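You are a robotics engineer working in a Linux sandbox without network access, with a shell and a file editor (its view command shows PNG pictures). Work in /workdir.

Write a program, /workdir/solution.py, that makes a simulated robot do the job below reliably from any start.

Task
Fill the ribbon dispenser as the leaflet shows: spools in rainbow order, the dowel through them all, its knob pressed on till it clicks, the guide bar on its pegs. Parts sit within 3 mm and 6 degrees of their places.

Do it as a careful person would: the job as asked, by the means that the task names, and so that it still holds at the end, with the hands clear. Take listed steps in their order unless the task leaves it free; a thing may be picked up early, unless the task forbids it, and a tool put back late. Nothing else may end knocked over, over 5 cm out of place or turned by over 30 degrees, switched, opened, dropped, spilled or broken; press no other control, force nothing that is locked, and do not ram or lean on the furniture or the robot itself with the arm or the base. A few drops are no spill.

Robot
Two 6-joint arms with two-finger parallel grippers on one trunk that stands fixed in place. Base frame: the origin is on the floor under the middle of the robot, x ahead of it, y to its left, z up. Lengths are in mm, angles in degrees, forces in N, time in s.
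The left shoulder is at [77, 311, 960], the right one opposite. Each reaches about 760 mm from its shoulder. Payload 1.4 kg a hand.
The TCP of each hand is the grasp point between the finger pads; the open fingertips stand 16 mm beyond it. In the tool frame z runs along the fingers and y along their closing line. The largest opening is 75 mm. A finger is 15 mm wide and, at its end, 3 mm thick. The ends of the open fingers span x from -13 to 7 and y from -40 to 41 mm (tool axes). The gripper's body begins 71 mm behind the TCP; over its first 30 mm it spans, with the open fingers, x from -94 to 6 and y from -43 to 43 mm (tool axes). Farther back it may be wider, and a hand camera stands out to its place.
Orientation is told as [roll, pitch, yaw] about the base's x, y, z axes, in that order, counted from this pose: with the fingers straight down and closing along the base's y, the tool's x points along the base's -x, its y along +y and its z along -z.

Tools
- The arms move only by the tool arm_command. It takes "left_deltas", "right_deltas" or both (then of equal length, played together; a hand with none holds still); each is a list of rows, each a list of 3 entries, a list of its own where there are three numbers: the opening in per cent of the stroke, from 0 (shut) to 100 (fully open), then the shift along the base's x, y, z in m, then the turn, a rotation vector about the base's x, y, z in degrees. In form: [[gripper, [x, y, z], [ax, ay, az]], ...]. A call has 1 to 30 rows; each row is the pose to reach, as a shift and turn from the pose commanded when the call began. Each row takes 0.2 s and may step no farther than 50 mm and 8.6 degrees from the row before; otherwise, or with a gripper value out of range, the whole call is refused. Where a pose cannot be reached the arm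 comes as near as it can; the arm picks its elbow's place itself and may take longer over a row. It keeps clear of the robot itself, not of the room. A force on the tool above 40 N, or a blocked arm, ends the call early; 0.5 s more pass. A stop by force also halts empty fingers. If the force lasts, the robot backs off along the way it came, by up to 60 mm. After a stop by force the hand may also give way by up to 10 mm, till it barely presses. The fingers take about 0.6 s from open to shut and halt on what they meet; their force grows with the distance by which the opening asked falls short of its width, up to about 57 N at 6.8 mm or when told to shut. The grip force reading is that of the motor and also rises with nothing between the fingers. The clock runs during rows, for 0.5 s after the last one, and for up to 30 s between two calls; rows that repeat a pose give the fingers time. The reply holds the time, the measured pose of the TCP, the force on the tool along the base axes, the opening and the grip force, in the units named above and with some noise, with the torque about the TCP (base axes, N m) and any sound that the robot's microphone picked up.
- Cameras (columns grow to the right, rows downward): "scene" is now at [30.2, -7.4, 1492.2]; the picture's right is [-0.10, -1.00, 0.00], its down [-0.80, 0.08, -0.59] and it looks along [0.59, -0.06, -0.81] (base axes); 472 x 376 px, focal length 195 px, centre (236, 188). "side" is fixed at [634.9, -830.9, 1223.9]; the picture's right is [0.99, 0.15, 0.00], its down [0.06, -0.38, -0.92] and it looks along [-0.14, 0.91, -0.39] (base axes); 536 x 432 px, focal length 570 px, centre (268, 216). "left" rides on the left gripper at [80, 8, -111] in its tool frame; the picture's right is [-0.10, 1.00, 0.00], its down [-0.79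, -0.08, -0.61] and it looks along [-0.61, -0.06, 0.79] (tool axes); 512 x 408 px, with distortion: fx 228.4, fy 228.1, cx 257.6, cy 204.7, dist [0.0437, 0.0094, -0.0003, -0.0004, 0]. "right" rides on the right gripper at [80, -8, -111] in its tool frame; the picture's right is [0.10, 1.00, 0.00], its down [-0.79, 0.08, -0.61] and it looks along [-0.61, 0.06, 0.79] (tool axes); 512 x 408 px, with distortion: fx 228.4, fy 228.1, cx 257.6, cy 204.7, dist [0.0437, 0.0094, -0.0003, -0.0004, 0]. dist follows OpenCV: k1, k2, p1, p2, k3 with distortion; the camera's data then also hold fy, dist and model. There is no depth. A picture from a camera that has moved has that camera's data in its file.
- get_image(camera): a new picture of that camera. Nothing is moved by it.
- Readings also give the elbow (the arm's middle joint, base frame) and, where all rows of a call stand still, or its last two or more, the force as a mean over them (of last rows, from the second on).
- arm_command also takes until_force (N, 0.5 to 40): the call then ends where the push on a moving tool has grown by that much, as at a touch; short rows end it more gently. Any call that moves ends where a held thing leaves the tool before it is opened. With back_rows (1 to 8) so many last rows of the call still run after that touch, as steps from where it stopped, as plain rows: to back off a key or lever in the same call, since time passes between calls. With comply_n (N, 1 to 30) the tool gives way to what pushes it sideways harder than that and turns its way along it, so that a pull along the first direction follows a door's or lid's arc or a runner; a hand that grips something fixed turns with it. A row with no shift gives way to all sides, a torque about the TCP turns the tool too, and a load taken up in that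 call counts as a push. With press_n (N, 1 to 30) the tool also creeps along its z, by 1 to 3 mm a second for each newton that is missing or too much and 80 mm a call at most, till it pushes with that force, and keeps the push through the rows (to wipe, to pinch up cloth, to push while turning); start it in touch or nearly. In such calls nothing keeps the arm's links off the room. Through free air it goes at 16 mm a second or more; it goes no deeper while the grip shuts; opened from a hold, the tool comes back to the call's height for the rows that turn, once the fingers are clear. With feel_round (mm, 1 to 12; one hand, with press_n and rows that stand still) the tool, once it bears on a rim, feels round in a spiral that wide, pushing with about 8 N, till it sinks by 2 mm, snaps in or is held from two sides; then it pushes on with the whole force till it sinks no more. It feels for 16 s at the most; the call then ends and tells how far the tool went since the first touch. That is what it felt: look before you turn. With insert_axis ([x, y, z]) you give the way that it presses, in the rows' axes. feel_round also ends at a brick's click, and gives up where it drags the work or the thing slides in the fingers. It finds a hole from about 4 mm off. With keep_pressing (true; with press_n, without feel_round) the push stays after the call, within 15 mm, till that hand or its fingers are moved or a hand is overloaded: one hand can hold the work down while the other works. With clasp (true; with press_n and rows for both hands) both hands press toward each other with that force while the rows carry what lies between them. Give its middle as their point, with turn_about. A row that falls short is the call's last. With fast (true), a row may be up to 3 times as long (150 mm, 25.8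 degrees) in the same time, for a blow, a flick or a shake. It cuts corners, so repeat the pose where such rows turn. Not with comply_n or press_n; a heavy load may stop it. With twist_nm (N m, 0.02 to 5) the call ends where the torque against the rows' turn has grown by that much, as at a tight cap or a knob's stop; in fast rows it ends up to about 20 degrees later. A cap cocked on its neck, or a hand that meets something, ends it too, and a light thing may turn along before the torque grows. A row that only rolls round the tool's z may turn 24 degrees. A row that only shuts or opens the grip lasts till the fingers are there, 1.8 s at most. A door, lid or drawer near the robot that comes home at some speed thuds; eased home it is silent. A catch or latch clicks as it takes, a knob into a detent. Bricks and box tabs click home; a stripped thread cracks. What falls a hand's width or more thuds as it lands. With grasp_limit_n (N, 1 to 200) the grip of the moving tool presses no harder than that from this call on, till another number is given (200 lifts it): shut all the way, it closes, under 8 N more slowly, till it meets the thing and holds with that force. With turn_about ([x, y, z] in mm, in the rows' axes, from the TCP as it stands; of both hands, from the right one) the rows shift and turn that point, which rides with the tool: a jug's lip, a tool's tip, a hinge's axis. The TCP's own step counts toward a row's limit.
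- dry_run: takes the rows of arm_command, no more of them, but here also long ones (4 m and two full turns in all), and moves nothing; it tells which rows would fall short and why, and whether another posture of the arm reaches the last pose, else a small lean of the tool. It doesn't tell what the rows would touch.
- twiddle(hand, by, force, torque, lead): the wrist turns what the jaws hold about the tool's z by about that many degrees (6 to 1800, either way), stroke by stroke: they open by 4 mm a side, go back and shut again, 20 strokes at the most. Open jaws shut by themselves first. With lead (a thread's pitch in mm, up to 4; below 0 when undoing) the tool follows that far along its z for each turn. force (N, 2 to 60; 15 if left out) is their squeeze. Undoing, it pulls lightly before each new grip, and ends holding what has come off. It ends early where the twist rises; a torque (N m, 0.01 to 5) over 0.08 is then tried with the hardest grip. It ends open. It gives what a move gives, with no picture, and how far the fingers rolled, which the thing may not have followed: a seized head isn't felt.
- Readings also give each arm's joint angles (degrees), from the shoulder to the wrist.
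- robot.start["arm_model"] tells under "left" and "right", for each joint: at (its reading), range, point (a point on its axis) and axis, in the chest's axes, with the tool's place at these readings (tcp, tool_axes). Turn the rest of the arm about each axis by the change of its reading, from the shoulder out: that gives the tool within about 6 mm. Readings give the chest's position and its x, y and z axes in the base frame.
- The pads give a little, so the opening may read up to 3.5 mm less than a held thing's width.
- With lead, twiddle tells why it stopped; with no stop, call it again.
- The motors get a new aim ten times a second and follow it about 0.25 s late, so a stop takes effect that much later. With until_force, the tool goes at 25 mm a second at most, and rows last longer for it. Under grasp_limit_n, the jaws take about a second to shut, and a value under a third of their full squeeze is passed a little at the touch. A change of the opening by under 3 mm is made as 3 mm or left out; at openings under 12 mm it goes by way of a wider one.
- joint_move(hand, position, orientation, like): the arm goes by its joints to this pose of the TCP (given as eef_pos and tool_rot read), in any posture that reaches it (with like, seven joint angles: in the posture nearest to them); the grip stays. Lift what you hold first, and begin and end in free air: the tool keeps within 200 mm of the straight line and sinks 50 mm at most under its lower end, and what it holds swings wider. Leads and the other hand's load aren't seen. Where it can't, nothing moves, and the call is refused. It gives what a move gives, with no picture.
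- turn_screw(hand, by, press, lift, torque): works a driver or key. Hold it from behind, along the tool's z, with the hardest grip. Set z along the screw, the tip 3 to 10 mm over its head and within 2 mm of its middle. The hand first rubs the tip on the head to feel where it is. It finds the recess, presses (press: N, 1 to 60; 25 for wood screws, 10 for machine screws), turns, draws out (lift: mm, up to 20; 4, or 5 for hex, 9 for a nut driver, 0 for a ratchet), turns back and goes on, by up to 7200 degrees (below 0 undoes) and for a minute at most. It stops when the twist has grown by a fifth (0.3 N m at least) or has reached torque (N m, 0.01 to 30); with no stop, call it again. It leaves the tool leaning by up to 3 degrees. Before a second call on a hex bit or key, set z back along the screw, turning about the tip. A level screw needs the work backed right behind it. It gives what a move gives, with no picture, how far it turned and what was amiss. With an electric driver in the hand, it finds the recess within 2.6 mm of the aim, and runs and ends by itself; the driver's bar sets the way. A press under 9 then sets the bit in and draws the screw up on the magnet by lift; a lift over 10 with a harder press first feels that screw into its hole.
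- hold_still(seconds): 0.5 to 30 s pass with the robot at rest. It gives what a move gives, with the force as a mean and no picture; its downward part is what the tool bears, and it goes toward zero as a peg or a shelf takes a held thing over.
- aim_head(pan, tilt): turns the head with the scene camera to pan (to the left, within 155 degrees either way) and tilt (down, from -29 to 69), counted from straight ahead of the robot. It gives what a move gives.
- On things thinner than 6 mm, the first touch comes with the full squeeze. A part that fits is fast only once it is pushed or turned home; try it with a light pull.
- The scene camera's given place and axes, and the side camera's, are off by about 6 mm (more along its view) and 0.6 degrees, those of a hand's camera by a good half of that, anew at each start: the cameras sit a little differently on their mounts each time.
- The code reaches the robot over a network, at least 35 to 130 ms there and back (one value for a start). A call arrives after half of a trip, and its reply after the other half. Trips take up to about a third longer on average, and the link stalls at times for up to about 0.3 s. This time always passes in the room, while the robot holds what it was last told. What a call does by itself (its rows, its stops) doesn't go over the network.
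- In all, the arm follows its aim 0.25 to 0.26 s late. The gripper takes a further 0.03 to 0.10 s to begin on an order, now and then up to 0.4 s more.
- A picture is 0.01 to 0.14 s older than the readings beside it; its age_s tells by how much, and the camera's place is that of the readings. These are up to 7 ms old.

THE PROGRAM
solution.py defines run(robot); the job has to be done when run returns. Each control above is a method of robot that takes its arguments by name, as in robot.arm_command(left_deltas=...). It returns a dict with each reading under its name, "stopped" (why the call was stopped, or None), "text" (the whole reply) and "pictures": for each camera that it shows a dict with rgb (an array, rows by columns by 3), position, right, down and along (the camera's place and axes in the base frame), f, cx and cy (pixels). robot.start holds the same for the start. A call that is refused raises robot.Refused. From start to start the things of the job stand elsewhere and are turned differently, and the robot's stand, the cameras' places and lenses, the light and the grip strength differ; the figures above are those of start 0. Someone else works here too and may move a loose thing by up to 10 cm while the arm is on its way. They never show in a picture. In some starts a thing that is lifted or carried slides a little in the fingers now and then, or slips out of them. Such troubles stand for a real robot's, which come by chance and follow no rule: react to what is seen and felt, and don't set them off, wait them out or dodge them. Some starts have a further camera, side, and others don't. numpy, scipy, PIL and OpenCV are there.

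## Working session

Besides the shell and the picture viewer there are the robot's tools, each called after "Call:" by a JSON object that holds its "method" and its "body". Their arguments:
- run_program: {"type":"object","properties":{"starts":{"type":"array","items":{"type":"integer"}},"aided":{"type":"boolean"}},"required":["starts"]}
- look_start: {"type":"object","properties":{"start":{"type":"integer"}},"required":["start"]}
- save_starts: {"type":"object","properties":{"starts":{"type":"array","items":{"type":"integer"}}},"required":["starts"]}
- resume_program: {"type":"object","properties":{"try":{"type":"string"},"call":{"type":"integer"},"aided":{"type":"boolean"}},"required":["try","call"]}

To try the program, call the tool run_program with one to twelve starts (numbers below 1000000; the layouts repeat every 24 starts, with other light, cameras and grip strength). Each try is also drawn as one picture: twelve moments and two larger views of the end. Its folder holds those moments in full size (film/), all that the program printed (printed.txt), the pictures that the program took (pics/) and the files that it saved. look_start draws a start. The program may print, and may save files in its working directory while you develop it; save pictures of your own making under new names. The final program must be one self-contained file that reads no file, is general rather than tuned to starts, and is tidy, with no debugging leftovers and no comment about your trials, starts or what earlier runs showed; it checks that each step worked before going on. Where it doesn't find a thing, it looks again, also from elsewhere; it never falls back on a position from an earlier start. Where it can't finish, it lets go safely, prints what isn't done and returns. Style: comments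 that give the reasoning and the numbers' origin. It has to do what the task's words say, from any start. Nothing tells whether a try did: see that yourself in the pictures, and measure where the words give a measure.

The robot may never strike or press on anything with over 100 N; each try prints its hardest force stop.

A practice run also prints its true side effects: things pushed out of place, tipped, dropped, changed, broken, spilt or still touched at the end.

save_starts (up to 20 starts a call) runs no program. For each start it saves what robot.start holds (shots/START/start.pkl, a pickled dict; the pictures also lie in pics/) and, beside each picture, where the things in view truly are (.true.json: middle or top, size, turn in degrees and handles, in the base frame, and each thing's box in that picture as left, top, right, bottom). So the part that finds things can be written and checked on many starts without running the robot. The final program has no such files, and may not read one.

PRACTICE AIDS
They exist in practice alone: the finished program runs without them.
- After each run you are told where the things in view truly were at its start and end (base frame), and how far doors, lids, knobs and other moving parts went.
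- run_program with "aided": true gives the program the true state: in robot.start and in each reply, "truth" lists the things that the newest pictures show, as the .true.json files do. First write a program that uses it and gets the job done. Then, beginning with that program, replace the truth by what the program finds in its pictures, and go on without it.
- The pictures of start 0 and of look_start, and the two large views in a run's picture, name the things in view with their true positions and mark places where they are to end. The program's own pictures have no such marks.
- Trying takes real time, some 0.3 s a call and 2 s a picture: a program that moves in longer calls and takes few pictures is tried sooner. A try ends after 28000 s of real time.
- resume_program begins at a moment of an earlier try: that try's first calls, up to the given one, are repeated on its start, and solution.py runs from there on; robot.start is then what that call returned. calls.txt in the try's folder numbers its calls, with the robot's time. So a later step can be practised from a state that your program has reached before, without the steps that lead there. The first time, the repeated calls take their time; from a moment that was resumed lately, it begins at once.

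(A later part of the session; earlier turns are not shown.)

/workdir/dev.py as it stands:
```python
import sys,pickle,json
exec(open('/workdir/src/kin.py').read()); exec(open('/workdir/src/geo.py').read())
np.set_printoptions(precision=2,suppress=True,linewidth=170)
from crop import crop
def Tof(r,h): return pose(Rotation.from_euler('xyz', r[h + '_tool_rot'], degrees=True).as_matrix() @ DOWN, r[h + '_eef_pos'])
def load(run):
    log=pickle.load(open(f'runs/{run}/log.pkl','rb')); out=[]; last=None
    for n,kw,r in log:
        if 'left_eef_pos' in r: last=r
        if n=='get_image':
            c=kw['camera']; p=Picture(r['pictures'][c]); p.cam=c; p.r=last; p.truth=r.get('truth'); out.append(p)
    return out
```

```bash
cd /workdir; cat s/g_grasps.py s/h_hands.py | head -c 29000
```

```text
# --------------------------------------------------------------------------------------- grasps

def product(*stacks):
    """All products of one pose from each stack."""
    stacks = [np.reshape(stack, (-1, 4, 4)) for stack in stacks]
    return functools.reduce(lambda a, b: (a[:, None] @ b).reshape(-1, 4, 4), stacks)


class Grasps:
    """Ways to hold a part that is so wide between the pads: tool poses in its frame, each with a cost."""

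    def __init__(self, width, poses, costs):
        self.width, self.poses, self.costs = width, poses, costs


def pinches(width, places, leans, pads, cost=0.0, roll=0):
    """Closing along y on these places, leaning toward x, with these spots (x, z) of the pads, and all that rolled
    about x. A grip near the fingertips costs, as it leaves less room for a slip."""
    fingers = FINGERS_DOWN @ shift([(-x, 0, -z) for x, z in pads])
    poses = product(turn(roll * X), shift(places), turns(Y, leans), FLIPS, fingers)
    return Grasps(width, poses, cost + np.resize([0.06 * max(z - 7, 0) for _, z in pads], len(poses)))


PRESS = 20.0  # N; the knob clicks at 15 to 17
FLIPS, SPINS = turns(Z, [0, 180]), turns(X, np.arange(0, 360, 7.5))
# The turns that leave a part's look and fit unchanged, in its own frame.
SYMMETRY = {'spool': product(SPINS, FLIPS), 'dowel': SPINS, 'knob': SPINS, 'bar': FLIPS}
# A spool is taken across its diameter and near the fingertips, where they are narrower than it is.
# The dowel is taken by its head or its shaft, and the knob best from behind. The bar's last two grasps
# are for when it has fallen on its side or on its top.
GRASPS = {'spool': [pinches(54, [(0, 0, 0)], range(0, 61, 10), [(-2, 7), (-5, 7), (-2, 10), (-5, 10)])],
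          'dowel': [pinches(22, [(2, 0, 0), (5, 0, 0)], range(-60, 61, 10), [(-3, 7), (-3, 10)]),
                    *(pinches(10, [(x, 0, 0)], range(-45, 46, 15), [(-3, 8), (-3, 11)], 0.2)
                      for x in (-24, -62, -85, -110))],
          'knob': [pinches(22, [(-3, 0, 0)], [-90, -80, -70, -60, *np.arange(-55, -39, 2.5), -35, -30], [(-3, 8)]),
                   pinches(22, [(0, 0, 0)], range(-15, 76, 15), [(-3, 8)], 0.5)],
          'bar': [pinches(16, [(x, 0, 3) for x in (0, 20, 40)], range(-50, 51, 5), [(-3, 9)]),
                  pinches(20, [(0, 0, 5)], range(-45, 46, 15), [(-3, 9)], roll=90),
                  pinches(16, [(0, 0, 5)], range(-45, 46, 15), [(-3, 9)], roll=180)]}
HEAD = GRASPS['dowel'][0]
LIFT = [(shift(12 * Z), [])]  # out of its bed
EASES = (0, 2, 5)  # where nothing else is left, the hand may brush a holder, which is light and slides aside
DETOUR = 3.0  # the cost of a grasp after which the part has to be put down and taken anew
BERTH = Shape().box('white', (-150, 150), (-55, 55), (0, 70))  # the cradle with fingers at both ends of the dowel


class Planner:
    """Rates ways to take and to set down a part. A rating of 1 is at ease, and 0 only just possible."""

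    def __init__(self, room):
        self.room, self.world = room, room.world

    def rate(self, hand, T, stages, ignore, ease=0, push=0 * Z):
        """T holds the candidates. A stage is a motion in the base frame, a way back along the fingers,
        the opening, and what may be touched. At T the hand may have to push with some force.
        `ease` gives up so many mm of room, and as many of the 2 degrees that the joints keep in hand."""
        shape, T = T.shape[:-2], T.reshape(-1, 4, 4)
        q = joints_at(hand, T)
        effort = torques(hand, links(hand, q), T[:, :3, 3], push) / STIFFNESS
        left = np.flatnonzero((T[:, 2, 2] < 0.3) & (leeway(q) > -8))
        rating, reserve = np.zeros(len(T)), max(2 - ease, 0)
        if len(left):
            rating[left] = np.minimum(1, (leeway(self.world.readings_for(hand, T[left]) + effort[left]) - reserve) / 10)
            left = left[rating[left] > 0]
        for motion, back, opening, touched in stages:
            if not len(left):
                break
            poses = motion @ T[left] @ shift(-back * Z)
            rating[left] = np.minimum(rating[left], (leeway(self.world.readings_for(hand, poses)) - reserve) / 10)
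            poses, left = poses[rating[left] > 0], left[rating[left] > 0]
            if len(left):
                gap = self.room.clearance(hand, poses, min(opening, STROKE), None, (*touched, *ignore), 6.0)
                rating[left] = np.minimum(rating[left], (gap - 0.8 + ease) / 5)
                left = left[rating[left] > 0]
        # Of about equally easy poses, the one nearest to upright is best, or the one that a push bends least.
        cost = 0.03 * norm(effort) if push.any() else 0.3 * (1 + T[:, 2, 2])
        return np.where(rating > 0, np.sqrt(np.abs(rating)) - cost, -np.inf).reshape(shape)

    def takings(self, hand, name, grasps, ignore, then=LIFT, push=0 * Z, ease=0):
        """For each grasp its best rating, and the tool's pose in the part's frame for that.
        `then` holds the motions that follow, each with what else may be touched."""
        turned, width = SYMMETRY[kind(name)] @ grasps.poses[:, None], grasps.width
        stages = [(np.eye(4), back, width + 6, []) for back in (0, 20, 50)]
        stages += [(motion, 0, width, [name, *touched]) for motion, touched in [(np.eye(4), []), *then]]
        ratings = self.rate(hand, self.world.pose(name) @ turned, stages, ignore, ease, push)
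        return ratings.max(1), turned[np.arange(len(turned)), ratings.argmax(1)]

    @staticmethod
    def leaving(name, width, coming):
        """The stages of bringing a part by way of some offsets, and of letting it go."""
        return ([(np.eye(4), back, width + 5, [name]) for back in (0, 20, 45)] +
                [(shift(by), 0, width, [name]) for by in (0 * Z, *coming)])

    def settings(self, hand, name, grasps, ignore, ease=0, turning=0):
        """For each grasp its best rating, and for that the part's pose in the cradle's frame when it is let go.
        `turning` is the cost of each degree by which the hand would have to turn."""
        cradle, seats, costs = self.world.pose('cradle'), HOMES[name] @ SYMMETRY[kind(name)], 0
        if name in RAINBOW:  # where the lower finger would meet the cradle, a spool may be let go a little early
            seats, costs = product(shift(np.outer([1, 5, 9], Z)), seats), np.repeat([0, 0.15, 0.3], len(seats))
        T = cradle @ seats @ grasps.poses[:, None]
        coming = [(-40, 0, 25), (-26, 0, 0)] if name == 'knob' else [(0, 0, 20), (0, 0, 60)]
        if name == 'dowel':
            short = self.shortfall(grasps)
            T, costs = moved(T, (short[:, None] * cradle[:3, 0])[:, None]), (0.3 * (short > 0) + short / 250)[:, None]
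            coming = [(225 - short.min(), 0, up) for up in (40, 0)]
        stages = self.leaving(name, grasps.width, coming @ cradle[:3, :3].T)
        ratings = self.rate(hand, T, stages, ignore, ease, PRESS * cradle[:3, 0] * (name == 'knob')) - costs
        if turning:
            ratings -= turning * norm(turn_of(inv(self.world.tool(hand)) @ T))
        return ratings.max(1), seats[ratings.argmax(1)]

    @staticmethod
    def shortfall(grasps):
        """How far from home the dowel is when the fingers that hold it come within 4 mm of the end plate."""
        balls = gripper_balls(grasps.width)
        points = apply(grasps.poses, balls[:, :3])
        ahead = np.where(norm(points[..., 1:]) - balls[:, 3] < 34, balls[:, 3] - points[..., 0], -np.inf)
        return np.maximum(0, ahead.max(1) - 10 + 4)

    def present_grasp(self, hand):
        """The pads give, so the opening reads 1.2 mm less than the width of what they hold."""
        return Grasps(round(self.world.opening[hand] + 1.2), self.world.between(self.world.load(hand), hand)[None], 0)

    def best_grasp(self, name, putters, ease=0):
        """The rating, hand, width and tool pose for taking a part that one of the putters is to put in."""
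        options = []
        for hand, grasps in itertools.product(SIDE, GRASPS[kind(name)]):
            takings, poses = self.takings(hand, name, grasps, [OTHER[hand]], ease=ease)
            ratings = takings - DETOUR
            if hand in putters and takings.max() > -np.inf:
                ratings = np.maximum(ratings, np.minimum(takings, self.settings(hand, name, grasps, [OTHER[hand]])[0]))
            ratings = ratings - grasps.costs
            options.append((ratings.max(), hand, grasps.width, poses[ratings.argmax()]))
        return max(options, key=lambda option: option[0])

    def spots(self, name, berths):
        """Places where a part can lie for a while, with their costs: the empty beds, and the table between
        the parts. They keep off the cradle, also at the poses `berths` that it is going to take."""
        room, random, corners = self.room, self.world.random, SHAPES[name].corners
        beds = np.reshape([T for bed, T in self.world.beds.items() if kind(bed) == kind(name)], (-1, 4, 4))
        places = [beds[room.spacing(name, beds, [bed + ' bed' for bed in BEDS]) > 8]]
        costs = [np.zeros(len(places[0]))]
        for lie, (rotation, *_) in list(enumerate(LIES[kind(name)]))[name in BEDS:]:
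            rest = turn(rotation, (TABLE_Z - apply(turn(rotation), corners)[:, 2].min()) * Z)
            where = np.c_[random.uniform(room.ground.min(0), room.ground.max(0), (4000, 2)), np.zeros(4000)]
            T = turn(random.uniform(0, 360, (4000, 1)) * Z, where) @ rest
            T = T[room.inland(apply(T, corners)).min(1) > -15][:900 if name in ('bar', 'dowel') else 300]
            gaps = [8 + BERTH.distance(apply(inv(berth) @ T, SHAPES[name].skin[::4])).min(1) for berth in berths]
            gap = np.min([room.spacing(name, T), *gaps], 0)
            places.append(T[gap > 8])
            costs.append(0.1 + 0.2 * lie + np.maximum(30 - gap[gap > 8], 0) ** 2 / 900)
        return np.vstack(places), np.concatenate(costs)

    def letting_go(self, hand, places):
        """The tool's poses for putting its load down at these places. Where a finger would be under the bar,
        it is let go on its edge, tilted by 24 degrees; from up to 38 it falls the right way."""
        name = self.world.load(hand)
        grasp = self.world.between(name, hand)
        tools = places @ grasp
        under = (name == 'bar') & (np.abs(tools[..., 2, 1]) > 0.7)
        tilt = 24 * under * np.sign((np.cross(Z, tools[..., :3, 2]) * places[..., :3, 0]).sum(-1))
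        return moved(places @ turns(X, tilt), np.multiply.outer(under * (TABLE_Z + 16 - places[..., 2, 3]), Z)) @ grasp

    def resting_place(self, hand, putters, berths):
        """Where a hand can put its load down so that it can best be taken again."""
        name, grasp = self.world.load(hand), self.present_grasp(hand)
        places, costs = self.spots(name, [self.world.pose('cradle'), *berths])
        places = places[:, None] @ SYMMETRY[kind(name)]
        stages = self.leaving(name, grasp.width, [40 * Z])
        ratings = self.rate(hand, self.letting_go(hand, places), stages, [OTHER[hand]], 1)
        places, ratings = places[np.arange(len(places)), ratings.argmax(1)], np.minimum(ratings.max(1), 0.8)
        best, value, order = None, -np.inf, np.argsort(costs - ratings + self.world.random.uniform(0, 0.15, len(costs)))
        for i in [*order[:6], *self.world.random.permutation(order[ratings[order] > -np.inf])[:14]]:
            if ratings[i] - costs[i] > value + 0.5:
                again = Planner(self.room.supposing(name, places[i])).best_grasp(name, putters)[0]
                worth = min(ratings[i], max(again, -2 * DETOUR)) - costs[i]
                if worth > value:
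                    best, value = places[i], worth
        if best is None:
            raise Failed(f'no place to put the {name} down')
        return best

    def pressing(self, setbacks):
        """The hand that is to press the knob on, and the cradle's pose at which the other can hold against it.
        Poses like those of earlier setbacks cost more.

        Where an arm can't reach, or would bend too far, the cradle is swung about a point on the dowel's line.
        That pulls the dowel's head only sideways, so the dowel stays in."""
        cradle, grasps, balls = self.world.pose('cradle'), GRASPS['knob'][0], gripper_balls(28)
        # Only such grasps count as keep 2 mm off the table while the knob stands on its hole.
        roomy = (apply(KNOB_LIES[0] @ grasps.poses, balls[:, :3])[..., 2] - balls[:, 3]).min(1) > -8
        grasps, swings = Grasps(grasps.width, grasps.poses[roomy], 0), [(0, cradle)]
        for pivot, degrees in itertools.product((-400, -200, -100, 0, 200, 400), range(-55, 56, 10)):
            T = cradle @ turn(degrees * Z, [pivot, BORE[1], 0]) @ shift([-pivot, -BORE[1], 0])
            way = arc(cradle, T, 8)
            if self.room.inland(T[:3, 3]) > 5 and self.room.spacing('cradle', way, ['bar']).min() > 10:
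                cost = 0.06 + 0.0006 * (norm((T - cradle)[:3, 3]) + abs(degrees)) + 0.08 * self.bar_in_way(way)
                swings.append((cost, T))
        swings = [(cost + 0.03 * sum(alike(T, old, 25, 10) for old in setbacks), T) for cost, T in swings]
        best = -np.inf, None, None
        for cost, T in sorted(swings, key=lambda swing: swing[0]):
            if best[0] >= 0.23 - cost:  # a rating of 0.23 is ample: the joints then give by 130 mm at most
                break
            planner, ignore = Planner(self.room.supposing('cradle', T)), [] if T is cradle else ['bar']
            for hand in SIDE:
                rating = planner.takings(OTHER[hand], 'dowel', HEAD, [hand, *ignore], [], -PRESS * T[:3, 0])[0].max()
                if rating - cost > best[0]:
                    rating = min(rating, 0.23, planner.settings(hand, 'knob', grasps, [OTHER[hand], *ignore])[0].max())
                    best = max(best, (rating - cost, hand, T), key=lambda option: option[0])
        if not best[1]:
            raise Failed('the hands can not reach both ends of the dowel')
        return best[1:]

    def bar_in_way(self, way):
        """Whether the cradle would come within 12 mm of the loose bar on a way."""
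        world = self.world
        if not world.knows('bar'):
            return False
        return SHAPES['cradle'].distance(apply(inv(way) @ world.pose('bar'), SHAPES['bar'].skin)).min() < 12
# ---------------------------------------------------------------------------------------- hands

# Places on the table within the arms' reach, for keeping track of a search.
SPOTS = np.array([(x, y, TABLE_Z + 20.0) for x in range(0, 800, 30) for y in range(-600, 900, 30)
                  if x > 170 or abs(y) > 450])
# The way out of the cradle for each kind of part, and how far along it the part is free.
EXITS = {'spool': (Z, 58), 'dowel': (X, 202), 'knob': (-X, 15), 'bar': (Z, 13)}


def course(start, legs):
    """Rows on straight legs. A leg is its number of rows and the values at its end."""
    ends = [np.array(end, float) for _, end in [(0, start), *legs]]
    return np.concatenate([np.linspace(a, b, rows + 1)[1:] for (rows, _), a, b in zip(legs, ends, ends[1:])])


def row(by=0 * Z, spin=0 * Z, push=0 * Z):
    return np.hstack([by, spin, push])


class Hands:
    """Moving, looking, gripping and letting go."""

    def __init__(self, robot):
        self.rig = Rig(robot)
        self.world = self.rig.world
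        self.room = Room(self.world)
        self.planner = Planner(self.room)
        self.unseen = np.ones(len(SPOTS))
        self.seen = set()  # the parts that the last picture showed

    # Moving.

    def check_grips(self):
        for hand in SIDE:
            if (load := self.world.load(hand)) and self.world.opening[hand] < 3:
                self.world.lose(load)
                raise Failed(f'the {load} slipped out of the {hand} hand')

    def go(self, hand, path, give=7.0):
        """Follows a path. The arm yields some 5 mm for each newton, so if it comes to rest
        more than `give` mm short, it has met something."""
        give += 12 * (self.rig.adrift[hand] == 3)
        for rows in (path, path[-1:]):
            stopped = self.rig.follow(hand, rows)
            self.check_grips()
            if stopped:
                raise Failed(f'the {hand} hand was stopped ({stopped})')
            short = norm((tool_at(hand, path[-1]) - tool_at(hand, self.world.q[hand]))[:3, 3])
            if short < give:
                return
        self.rig.relax(hand)
        raise Failed(f'the {hand} hand was held up {short:.0f} mm short')

    def path_through(self, hand, poses):
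        """The readings for poses that begin at the present one. The joints' slack follows their way."""
        way = self.world.way[hand]
        last = self.rig.ways(hand, self.world.readings_for(hand, poses, way))[-1]
        path = self.world.readings_for(hand, poses, np.linspace(way, last, len(poses)))
        if leeway(path).min() < min(leeway(path[0]), 0) - 1:
            raise Failed(f'the {hand} hand is at the end of its reach')
        return path

    def slide(self, hand, T, step=12.0, give=7.0):
        """Straight to a pose, by so many mm a row."""
        self.go(hand, paced(hand, self.path_through(hand, line(self.world.tool(hand), T, 12)), step, step / 3), give)

    def engagement(self, hand):
        """How deep the hand's load is in the cradle, on the dowel or on the pegs; 0 if it is free."""
        name = self.world.load(hand)
        if not name:
            return 0
        (axis, free), off = EXITS[kind(name)], (self.world.between('cradle', name) - HOMES[name])[:3, 3]
        return max(free - off @ axis, 0) if norm(np.cross(off, axis)) < 20 else 0

    def free_hands(self):
        return [hand for hand in SIDE if not self.engagement(hand)]

    def withdraw(self, hand):
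        """Takes the load back the way it came."""
        world, depth = self.world, self.engagement(hand)
        if depth:
            axis = world.pose('cradle')[:3, :3] @ EXITS[kind(world.load(hand))][0]
            self.slide(hand, moved(world.tool(hand), (depth + 10) * axis), 6, 15)

    def travel(self, hand, q):
        if np.abs(q - self.world.q[hand]).max() > 1.5:
            self.withdraw(hand)
            self.go(hand, self.room.route(hand, q), 12)

    def come(self, hand, T):
        """To a pose, by whatever way is free."""
        q = self.world.readings_for(hand, T)
        if leeway(q) < -1:
            raise Failed(f'the {hand} hand is at the end of its reach')
        self.travel(hand, q)

    def park(self, hand):
        self.travel(hand, PARKED[hand])

    def trim(self, hand, T, points, within):
        """Brings points of the tool's frame to where the pose T puts them, to within so many mm.
        Where a shake makes it worse, the hand touches something."""
        world, bias, before = self.world, 0, np.inf
        for _ in range(5):
            off = norm(apply(world.tool(hand), points) - apply(T, points)).max()
            if off < within or off > max(before, 2 * within):
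                return
            q = world.readings_for(hand, T)
            self.rig.shake(hand, q + bias)
            bias, before = np.clip(bias + 0.5 * (q - world.q[hand]), -0.3, 0.3), off

    def feel(self, hand, zero, point, rows):
        """Moves the load in touch with the work. A row is a shift from the tool's pose `zero`, a turn about a point
        of the load, and that point's push, all in the cradle's axes. A hand that holds the dowel pushes against it."""
        world, other, axes = self.world, OTHER[hand], self.world.pose('cradle')[:3, :3]
        point, rows = apply(world.between(hand, world.load(hand)), point), rows[[*range(len(rows)), -1]]
        frame, forces = pose(axes, apply(zero, point)), rows[:, 6:] @ axes.T
        pushes = {hand: (self.path_through(hand, frame @ twist(rows[:, :6]) @ inv(frame) @ zero), point, forces)}
        if world.load(other) == 'dowel':
            pushes[other] = np.tile(world.q[other], (len(rows), 1)), world.between(other, 'dowel')[:3, 3], -forces
        self.rig.press(pushes)
        self.check_grips()

    def feel_through(self, hand, zero, point, legs):
        """The same on straight legs from where the hand is."""
        here = (self.world.tool(hand) - zero)[:3, 3] @ self.world.pose('cradle')[:3, :3]
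        self.feel(hand, zero, point, course(row(here), legs))

    def rub(self, hand, touching, point, push, stroke, asides):
        """Draws a point of the load to and fro over a hole under a light push, each stroke so many mm aside.
        At the tool's pose `touching` it would just enter."""
        side = unit(np.cross(push, stroke))
        ends = [end * (-1) ** i * stroke + aside * side for i, aside in enumerate(asides) for end in (-1, 1)]
        legs = [(count, row(end, push=push)) for count, end in zip([4, 6, 1, 6, 1, 6], ends)]
        self.feel_through(hand, touching, point, legs + [(3, row(push=push))])

    def hook(self, hand, touching, point, push, drag):
        """Puts the load's hole over a pin that it fits closely. Tilted, the hole's rim is drawn onto the pin,
        catches there and centres itself from up to 3 mm aside; then the load is set straight.
        The friction on the pin is about as great as the push, and has to be pulled against."""
        world, ahead = self.world, unit(push)
        frame = pose(world.pose('cradle')[:3, :3], apply(touching @ world.between(hand, world.load(hand)), point))
        tilts = np.outer([15, 12, 9, 6], np.cross(ahead, drag))
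        room = leeway(world.readings_for(hand, frame @ turn(tilts, -4 * ahead) @ inv(frame) @ touching))
        tilt = tilts[np.argmax(np.minimum(room, 2))]
        poised, landed = row(-4 * ahead - 3.5 * drag, tilt), row(-3.5 * drag, tilt, push)
        caught = row(ahead + 4 * drag, tilt, push + drag)
        straight = row(2 * ahead + 2 * drag, push=1.25 * push + 0.3 * drag)
        legs = [(5, poised), (4, landed), (1, landed), (9, caught), (2, caught), (7, straight)]
        self.feel_through(hand, touching, point, legs)

    # Looking.

    def study(self, picture, wanted=()):
        world = self.world
        self.seen = seen = world.study(picture, wanted)
        if sum(world.carrier(name) == 'cradle' for name in seen) > 2:  # the spools in it tell where it is
            seen.add('cradle')
            world.misses['cradle'] = 0
        if 'cradle' in seen and world.carrier('dowel') == 'cradle':  # and it tells where the hidden dowel is
            seen.add('dowel')
        for name in seen:
            if world.carrier(name) == 'table':
                self.room.admit(name)
        spots = apply(inv(world.camera(picture.hand)), SPOTS)
        self.unseen *= 1 - 0.7 * (picture.sees(spots) & (norm(spots) < 550))
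        return seen

    def look(self, hand, *wanted):
        """Takes a picture, and tells whether it shows all that is wanted."""
        return set(wanted) <= self.study(self.rig.picture(hand), wanted)

    def in_view(self, hand, q, points):
        """For each posture and point: is the point in the clear part of the picture, and how far is it?"""
        sights = apply(inv(self.world.tool(hand, q=q)), points) - LENS[hand][:3, 3]
        slopes = sights[..., :2] / np.maximum(sights[..., 2:], 1)
        return (slopes[..., 0] < 0) & (slopes[..., 0] > -0.62) & (np.abs(slopes[..., 1]) < 0.9), norm(sights)

    def search(self, names):
        """Looks over the table till the parts are found: first around where they were, or near the others.
        Every second look follows up a glimpse, if there is one, from nearer by."""
        world = self.world
        self.unseen[:] = np.maximum(self.unseen, 0.5 * any(name in world.parts for name in names))

        def around(places, mm):
            return np.exp(-0.5 * (norm(SPOTS[:, None, :2] - np.array(places)[:, :2]).min(1) / mm) ** 2)

        for looks in range(16):
            missing = [name for name in names if not world.knows(name)]
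            if not missing:
                return
            lost = [name for name in missing if name in world.parts]
            glimpses = [world.glimpses.pop(name) for name in missing if name in world.glimpses and looks % 2]
            if glimpses:
                self.survey(around(glimpses, 25) + 1e-9, 240, 320, missing if looks > 7 else lost)
            else:
                hints = [world.pose(name)[:3, 3] for name in lost or world.parts] or [(450, 100)]
                weights = self.unseen ** 2 * (around(hints, 70 + 15 * looks if lost else 170) + 0.002)
                self.survey(weights, 260, 420, missing if looks > 7 else lost)
        missing = [name for name in names if not world.knows(name)]
        if missing:
            raise Failed('not found: ' + ', '.join(missing))

    def survey(self, weights, near, far, wanted):
        """Takes the picture that shows most of the weighted spots from so many mm away."""
        world, options = self.world, []
        targets = world.random.choice(SPOTS, 4, p=weights / weights.sum())
        for hand, target in itertools.product(self.free_hands(), targets):
            q = self.room.views(hand, target, near, far)
            q = q[self.room.clearance_at(hand, q) > 25] if len(q) else q
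            if len(q):
                T = world.tool(hand, q=q)
                clear, distance = self.in_view(hand, q, SPOTS)
                # Steep views part the spools of a row best. The unknown is kept 110 mm below the gripper.
                steep = np.clip((T[:, 2, 3:] - TABLE_Z + 100) / distance - 0.45, 0, 0.35)
                centres, radii = self.room.balls(T, STROKE, self.room.held(hand))
                high = (centres[..., 2] - radii).min(1) > TABLE_Z + 110
                gain = (clear * (distance < 1.25 * far) * steep) @ weights * high
                gain *= (0.4 if world.load(hand) else 1) / (1 + norm(q - world.q[hand]) / 300)
                options.append((gain.max(), hand, q[gain.argmax()]))
        gain, hand, q = max(options, key=lambda option: option[0], default=(0, None, None))
        if gain > 0:
            self.travel(hand, q)
            self.look(hand, *wanted)

    def viewpoint(self, hand, groups, near, liking, busy=()):
        """The posture with the freest sight of some groups of points, and its worth, to which liking(q, rays)
        adds. It keeps clear of the other arm's coming postures, `busy`."""
        world, other, points = self.world, OTHER[hand], np.vstack(groups)
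        rooms = [self.room] + [self.room.supposing(other, posture) for posture in busy]
        scene = {name: entry for name, entry in world.scene().items() if name != hand}

        def best_of(q, count):
            eyes = apply(world.tool(hand, q=q), LENS[hand][:3, 3])
            clear, distance = self.in_view(hand, q, points)
            for i, point in enumerate(points):
                rays, arm = unit(eyes - point), arm_balls(other, world.q[other]) - point
                reach = np.clip(rays @ arm.T, 0, distance[:, i, None])
                clear[:, i] &= cast(point + 4 * rays.mean(0), rays, scene)[0] > distance[:, i] - 10
                clear[:, i] &= norm(reach[..., None] * rays[:, None] - arm).min(1) > ARM_RADIUS
            ends = np.cumsum([len(group) for group in groups[:-1]], dtype=int)
            shares = [group.mean(1) for group in np.split(clear, ends, 1)]
            # From under 35 degrees the parts stand against things that have no model, not against the mat.
            rays = unit(points.mean(0) - eyes)
            worth = np.mean(shares, 0) + 0.5 * np.min(shares, 0) - np.abs(distance.mean(1) - near) / 500
            worth += liking(q, rays) - 5 * np.maximum(rays[:, 2] + 0.57, 0) - 0.3 * np.maximum(3 - leeway(q), 0)
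            rated = np.full(len(q), -np.inf)  # clearance is slow to reckon, so only for those that may still win
            for some in np.array_split(np.argsort(-worth), len(q) // 60 + 1):
                if worth[some[0]] > rated.max():
                    lacks = [np.maximum(24 - room.clearance_at(hand, q[some]), 0) for room in rooms]
                    rated[some] = worth[some] - 0.1 * sum(lacks)
            order = np.argsort(-rated)[:count]
            return q[order], rated[order]

        views = self.room.views(hand, points.mean(0), near - 30, near + 170)
        q, worth = best_of(np.vstack([world.q[hand], PARKED[hand], views]), 8)
        for degrees in (8, 4):
            q, worth = best_of(np.vstack([q, q.repeat(40, 0) + world.random.normal(0, degrees, (40 * len(q), 6))]), 5)
        return q[0], worth[0]

    def inspect(self, name, hand=None, like=None, way=0.4 * Z):
        """Looks closely at a part, if possible from a posture like the given one, and along a direction
        whose length tells how much that matters. Returns the hand that saw it, if one did."""
        world, options = self.world, []
        points = np.array([world.pose(name)[:3, 3]]) + (45 * Z if name == 'cradle' else 0)
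        for hand in [hand] if hand else self.free_hands():
          
```

```bash
cd /workdir; cat s/g_grasps.py s/h_hands.py | tail -c +29001; cat x/all3.py; cat x/dev.py; grep -n "" s/d_world.py | awk 'length>125' 
```

```text
  near = world.q[hand] if like is None else like
            q, worth = self.viewpoint(hand, [points], 220, lambda q, rays: np.abs(rays @ way) - norm(q - near) / 200)
            options.append((worth - 0.4 * bool(world.load(hand)), hand, q))
        _, hand, q = max(options, key=lambda option: option[0])
        self.travel(hand, q)
        return self.look(hand, name) and hand

    def examine_knob(self):
        """The knob's outline is much the same however it lies. So it is looked at from above and,
        unless it plainly stands on its hole, from two sides."""
        world, scores = self.world, 0.1 * (np.arange(len(KNOB_LIES)) == 0)
        for way in (Z, X, Y):
            hand = self.inspect('knob', way=4 * way)
            self.confirm('knob', hand)
            worlds, fits = zip(*(world.try_knob(self.rig.pictures[hand], lie) for lie in KNOB_LIES))
            scores = scores + fits
            world.become(worlds[scores.argmax()])
            if scores[0] > scores[1:].max() + 0.2:
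                return

    def examine_bar(self):
        """A look from the side tells which way the labels of a fallen bar face."""
        hand = self.inspect('bar', way=4 * np.cross(Z, self.world.pose('bar')[:3, 0]))
        self.confirm('bar', hand and self.world.discover(self.rig.pictures[hand], 'bar', range(len(LIES['bar']))))

    def locate(self, name):
        """Makes sure of a part that was missed: by a closer look, or else by a search."""
        world = self.world
        if world.misses[name] == 1 and world.carrier(name) not in SIDE and not self.inspect(name):
            world.lose(name)
        self.search([name])

    def approach(self, hand, name, goal):
        """To the pose goal(), which depends on a part, and a look at that part. If the arm's errors there are
        still unsure by over 4 mm, it first looks from further off."""
        world, planned = self.world, goal()
        q = world.readings_for(hand, planned)
        if np.trace(world.doubt(lambda x: inv(world.tool(hand, x, q)) @ world.pose(name, x))) > 4 ** 2:
            self.confirm(name, self.inspect(name, hand, q))
            self.expect(name, planned, goal(), 40, 20)
        self.come(hand, goal())
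        self.confirm(name, self.look(hand, name))

    def confirm(self, name, seen):
        if not seen:
            self.world.misses[name] += 1
            raise Failed(f'the {name} was not seen where it was expected')

    @staticmethod
    def expect(name, planned, found, mm, degrees):
        if not alike(planned, found, mm, degrees):
            raise Failed(f'the {name} lies otherwise than planned')

    # Gripping.

    def close_on(self, hand, name, width, grasp, ease):
        """Grips a part; `grasp` is the tool's pose in the part's frame, planned with this ease."""
        world, rig = self.world, self.rig

        def goal(back=50):
            return world.pose(name) @ grasp @ shift(-back * Z)

        def gap(opening):
            poses = np.array([goal(back) for back in (0, 20, 50)])
            return self.room.clearance(hand, poses, opening, None, [name], 6.0).min()

        openings = [min(width + extra, STROKE) for extra in (22, 16, 12, 9, 6)]
        rig.grip[hand] = max(openings, key=lambda opening: min(gap(opening), (opening - width) / 2))
        self.approach(hand, name, goal)
        try:
            for back in (22, 0):
                self.expect(name, world.tool(hand), goal(back + 25), 15, 10)
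                if gap(width + 6) < -3 - ease:
                    raise Failed(f'the fingers have no room at the {name}')
                self.slide(hand, goal(back))
                if back:
                    self.look(hand, name)
            self.trim(hand, goal(0), np.zeros((1, 3)), 3)
            if abs(rig.set_grip(hand, 0) - width + 1.5) > 3.5:
                raise Failed(f'the fingers shut to {world.opening[hand]:.0f} mm on the {name}')
        except Failed:
            world.nudge(name, 5, 8)
            self.let_go(hand, rig.grip[hand] or width + 8)
            raise

    def hold(self, hand, name):
        """From now on the part rides on the hand. The pads have centred it and turned it parallel to them."""
        world = self.world
        place = world.between(hand, name)
        if name == 'bar':
            face = place[:3, np.abs(place[1, :3]).argmax()]
            across = np.cross(face, Y) * np.sign(face[1])
        else:
            across = np.cross(place[:3, 0], place[:3, 0] * [1, 0, 1])
        pinch = apply(place, (inv(place)[:3, 3] @ X) * X)
        place = shift(pinch * [1, 0, 1]) @ turn(np.degrees(across)) @ shift(-pinch) @ place
        from_pinch = np.vstack([lever(place[:3, 3] - pinch * [1, 0, 1]), np.eye(6)[3:]])
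        covariance = from_pinch @ spread([1.5, 0.3, 1.5], [0.6, 2, 0.6]) @ from_pinch.T
        world.put(name, hand, world.tool(hand) @ place, along(place, covariance))

    def get_clear(self, hand, first):
        """Moves by a short first leg, which frees the hand, and then on by 33 mm: in the same direction
        if there is room and reach for that, else up and aside."""
        world, start = self.world, self.world.tool(hand)
        free = moved(start, first)
        onward = [33 * unit(first), 33 * Z, *(33 * Z + 30 * turns(Z, range(0, 360, 45))[:, :3, 0])]

        def ease(way):
            q = world.readings_for(hand, way[4:])
            return min(self.room.clearance_at(hand, q).min(), leeway(q).min(), 2)

        way = max((np.vstack([line(start, free, 3), line(free, moved(free, by), 8)]) for by in onward), key=ease)
        self.go(hand, paced(hand, self.path_through(hand, way), 12, 4), 9)

    def let_go(self, hand, opening):
        self.rig.set_grip(hand, opening)
        self.get_clear(hand, -15 * self.world.tool(hand)[:3, 2])

    def release(self, hand, name, wider):
        """Lets a part go by opening so many mm, and makes sure that it is there: from elsewhere if it is hidden."""
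        self.let_go(hand, self.world.opening[hand] + wider)
        self.confirm(name, self.look(hand, name) or self.inspect(name))

    def fetch(self, name, putters):
        """Takes a part, if possible so that one of the putters can put it in. Returns the hand."""
        self.locate(name)
        if name == 'knob':
            self.examine_knob()
        elif name == 'bar' and self.world.pose(name)[2, 2] < 0.9:
            self.examine_bar()
        for ease in EASES:
            rating, hand, width, grasp = self.planner.best_grasp(name, putters, ease)
            if rating > -np.inf:
                break
        else:
            self.world.misses[name] = 1
            raise Failed(f'no grasp for the {name}')
        self.park(OTHER[hand])
        self.close_on(hand, name, width, grasp, ease)
        self.hold(hand, name)
        self.get_clear(hand, 12 * Z)
        return hand

    def set_down(self, hand, putters=tuple(SIDE), berths=()):
        """Puts the load down for a while."""
        world, name = self.world, self.world.load(hand)
        self.withdraw(hand)
        self.look(hand, name)
        place = self.planner.resting_place(hand, putters, berths)

        def goal(up):
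            return moved(self.planner.letting_go(hand, place), up * Z)

        if OTHER[hand] in self.free_hands():
            self.park(OTHER[hand])
        self.come(hand, goal(45))
        self.look(hand, name)
        self.slide(hand, goal(12))
        self.slide(hand, goal(-1), 4, 12)
        aside, tilt = (world.pose(name) - place)[:3, 3] * [1, 1, 0], 1 if name in BEDS else 0.2
        world.put(name, 'table', moved(place, aside), along(place, spread([3, 3, 0.5], [tilt, tilt, 4])))
        self.release(hand, name, 8)

    def lower(self, hand):
        """Where no good place for the load is found, it is let go on whatever lies below it."""
        world, name = self.world, self.world.load(hand)
        if not self.engagement(hand):
            height = apply(world.pose(name), SHAPES[name].corners)[:, 2].min() - TABLE_Z
            with contextlib.suppress(Failed):
                self.slide(hand, moved(world.tool(hand), -height * Z), 8)
        world.lose(name)
        self.let_go(hand, world.opening[hand] + 8)

def experiment(job,robot):
    w=job.world
    try:
        if not RESUME: job.begin()
        if w.carrier('dowel')=='table' and not os.environ.get('DONE'): job.fill(); checkpoint(job,'spools')
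        job.close()
    except Failed as why: print(why)
    finally: job.retire()
    job.report()
_fit=Job.fit
def fit(s,n):
    was=s.in_place(n); _fit(s,n)
    if not was and n not in RAINBOW: checkpoint(s,n); print(n,np.round(s.off_home(n),1),'at %.0fs'%STATE['robot'].clock)
Job.fit=fit
import pickle,time,traceback,os,zlib,base64
np.set_printoptions(precision=2,suppress=True,linewidth=190)
NAMES={'dispenser cradle':'cradle','guide bar':'bar','end knob':'knob','spool dowel':'dowel',**{c+' satin spool':c for c in RAINBOW}}
class Logged:
    def __init__(s,robot):
        s.r=robot; s.start=robot.start; s.Refused=robot.Refused; s.log=[]; s.n=0; s.clock=0; s.truth={}
    def __getattr__(s,n):
        def f(**kw):
            r=getattr(s.r,n)(**kw); s.n+=1; s.clock=r.get('clock',s.clock)
            s.truth.update({NAMES[t['name']]:t for t in r.get('truth',[]) if t['name'] in NAMES})
            s.log.append((s.n,n,kw,{k:v for k,v in r.items() if k!='pictures'})); 
            odd=[l for l in r['text'].split('\n') if l.strip() and not l.startswith(('clock','left','right','chest','head pan'))]
            odd=[l for l in odd if not l.startswith('stops so far')]+[l for l in r['text'].split('\n') if 'out of reach' in l]
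            if n=='arm_command' and odd: note('  REPLY',odd)
            return r
        return f
LOG=[]; LOOKS=[]; STATE={}; T0=time.time()
def note(*a):
    R=STATE['robot']; LOG.append('%3d %5.0fs '%(R.n,R.clock)+' '.join(str(x) for x in a))
def world_state(w): return copy.deepcopy({k:v for k,v in vars(w).items()})
def job_state():
    job=STATE.get('job')
    return copy.deepcopy({'rig':{k:getattr(job.rig,k) for k in('aim','adrift','grip')},'job':{k:v for k,v in vars(job).items() if k not in('world','rig','room','planner')}}) if job else {}
def checkpoint(job,tag):
    st={'world':world_state(job.world),'room':{k:v for k,v in vars(job.room).items() if k!='world'},'rig':{k:v for k,v in vars(job.rig).items() if k not in('world','robot','pictures','reply')},
        'job':{k:v for k,v in vars(job).items() if k not in('world','rig','room','planner')},'n':STATE['robot'].n}
    pickle.dump(st,open(f'cp_{tag}.pkl','wb')); note('CHECKPOINT',tag)
def restore(robot,st):
    job=Job.__new__(Job); w=World.__new__(World); vars(w).update(st['world'])
    job.world=w; job.rig=Rig.__new__(Rig); vars(job.rig).update(st['rig'],world=w,robot=robot,pictures={},reply=robot.start)
    job.room=Room.__new__(Room); vars(job.room).update(st['room'],world=w); job.planner=Planner(job.room); vars(job).update(st['job']); robot.n=st['n']
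    return job
_study=World.study; _accept=World.accept; ACC=[]
def accept(w,hand,name,s):
    ACC.append('%s %.2f/%d%s'%(name[:3],s.share,s.count,'' if (k:=w.learn(hand,name,s)[2])<15 else ' !%.0f'%k)); _accept(w,hand,name,s)
def study(w,p,wanted=()):
    ACC.clear(); raw=p.rgb.astype(np.uint8); t=time.time(); before=world_state(w); seen=_study(w,p,wanted)
    note('look#%d'%len(LOOKS),p.hand[0],wanted or '',', '.join(ACC),*['MISS '+n for n in wanted if n not in seen],*['m:%s%d'%(n,k) for n,k in w.misses.items() if k],'(%.1fs)'%(time.time()-t))
    LOOKS.append(dict(hand=p.hand,png=cv2.imencode('.png',raw)[1],matrix=p.matrix,dist=p.dist,before=before,after=world_state(w),wanted=wanted,truth=dict(STATE['robot'].truth),n=STATE['robot'].n,**job_state())); return seen
World.study=study; World.accept=accept
def traced(cls,name,after=None):
    f=getattr(cls,name)
    def g(s,*a,**k):
        if not after: note(name,*[x for x in a if isinstance(x,(str,int,float,list))])
        r=f(s,*a,**k)
        if after: note(name,*after(s,r,*a,**k))
        return r
    setattr(cls,name,g)
Rig.force=lambda s,hand: np.array(s.reply.get(hand+'_mean force',s.reply[hand+'_wrist_force']))
def terr(w,hand,T):
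    e=twist_of(inv(T)@w.tool(hand)); return [hand[0],'err',(T[:3,:3]@e[:3]).round(1),'%.1f°'%norm(e[3:])]
for n in 'search inspect approach close_on let_go fetch park set_down swing grip_dowel squeeze'.split(): traced(Job,n)
traced(Job,'slide',lambda s,r,hand,T,*a,**k: terr(s.world,hand,T)+['F',s.rig.force(hand)])
traced(Rig,'shake',lambda s,r,hand,q,*a,**k: [hand[0],'dq',(s.world.q[hand]-q).round(2),(tool_at(hand,s.world.q[hand])-tool_at(hand,q))[:3,3].round(1)])
traced(Rig,'set_grip',lambda s,r,hand,o,**k: [hand[0],o,'->',r])
traced(Job,'seat_for',lambda s,r,hand,*a: [name:=s.world.load(hand),'held',twist_of(s.world.between(hand,name))[:3].round(1),'axis',s.world.between(hand,name)[:3,0].round(2),'seat',r[:3,3].round(0)])
_print=print
def print(*a): _print(*a); note('PRINT',*a)
def run(robot):
    robot=Logged(robot); STATE['robot']=robot; job=None
    try:
        job=restore(robot,pickle.loads(zlib.decompress(base64.b85decode(RESUME)))) if RESUME else Job(robot)
        STATE['job']=job; experiment(job,robot)
    except Exception: print(traceback.format_exc())
    finally:
        if job: checkpoint(job,'end')
        open('log.txt','w').write('\n'.join(LOG)+'\n'); pickle.dump(LOOKS,open('looks.pkl','wb')); pickle.dump(robot.log,open('log.pkl','wb')); pickle.dump(MOVES,open('moves.pkl','wb'))
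        _print('real %.0fs, %d looks, %d calls'%(time.time()-T0,len(LOOKS),robot.n))
MOVES=[]; _command=Rig.command
def command(s,aims,ways,**k):
    r=_command(s,aims,ways,**k); w=s.world
    for h in ways:
        MOVES.append(dict(n=STATE['robot'].n,hand=h,cmd=joints_at(h,aims[h][-1]),rows=len(aims[h]),way=ways[h],q=w.q[h].copy(),load=w.load(h),held=w.between(h,w.load(h)) if w.load(h) else None,path=joints_at(h,aims[h])))
    return r
Rig.command=command
def loadstate(s,hand):
    w=s.world; n=w.load(hand); D=w.between('cradle',n); t=STATE['robot'].truth; out=[n,'at',(apply(D,DOWEL_TIP*X*(n=='dowel'))-HOMES[n][:3,3]+206*X*(n=='dowel')).round(1)]
    if n in t and 'cradle' in t:
        C=turn(t['cradle']['yaw']*Z,[*t['cradle']['centre'][:2],740]); out+=['TRUE',(apply(inv(C),t[n]['centre'])-HOMES[n][:3,3]+(98*X if n=='dowel' else 0)).round(1)]
    return out
traced(Job,'knob_out',lambda s,r,hand: ['%.1f'%r,*loadstate(s,hand)])
traced(Job,'hook',lambda s,r,hand,*a,**k: [hand[0],*loadstate(s,hand)])
traced(Job,'hang_bar',lambda s,r,hand,*a,**k: [hand[0],*loadstate(s,hand)])
traced(Job,'work_in',lambda s,r,hand,*a,**k: [hand[0],*loadstate(s,hand)])
traced(Job,'rub',lambda s,r,hand,T,p,push,stroke,asides: [hand[0],'stroke',stroke.round(1),asides,*loadstate(s,hand)])
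def fitstate(job,r,eye,name,point,*a):
    w=job.world; D=w.between('cradle',name); t=STATE['robot'].truth; out=[name,'out %.1f'%(D[0,3]-HOMES[name][0,3]),'org',(D[:3,3]-HOMES[name][:3,3])[1:].round(1),'tip',(apply(D,point)-HOMES[name][:3,3])[1:].round(1),'sd',np.sqrt(np.diag(job.doubt_in_cradle(name,point))).round(2),'cradle',w.pose('cradle')[:2,3].round(1)]
    if name in t and 'cradle' in t:
        C=turn(t['cradle']['yaw']*Z,[*t['cradle']['centre'][:2],740]); out+=['TRUE',(apply(inv(C),t[name]['centre'])-HOMES[name][:3,3]+(98*X if name=='dowel' else 0)).round(1)]
    return out
traced(Job,'watch',fitstate)
traced(Job,'viewpoint',lambda s,r,hand,pts,*a,**k: [hand[0],'worth %.2f'%r[1],'moves %.0f'%norm(r[0]-s.world.q[hand]),'eye',(apply(s.world.tool(hand,q=r[0]),LENS[hand][:3,3])-np.vstack(pts).mean(0))@s.world.pose('cradle')[:3,:3] if 'cradle' in s.world.parts else ''])
444:            if enough and misfit < np.interp(sighting.count, (50, 200), (0.33, 0.47)) and sighting.share - misfit > score:
```

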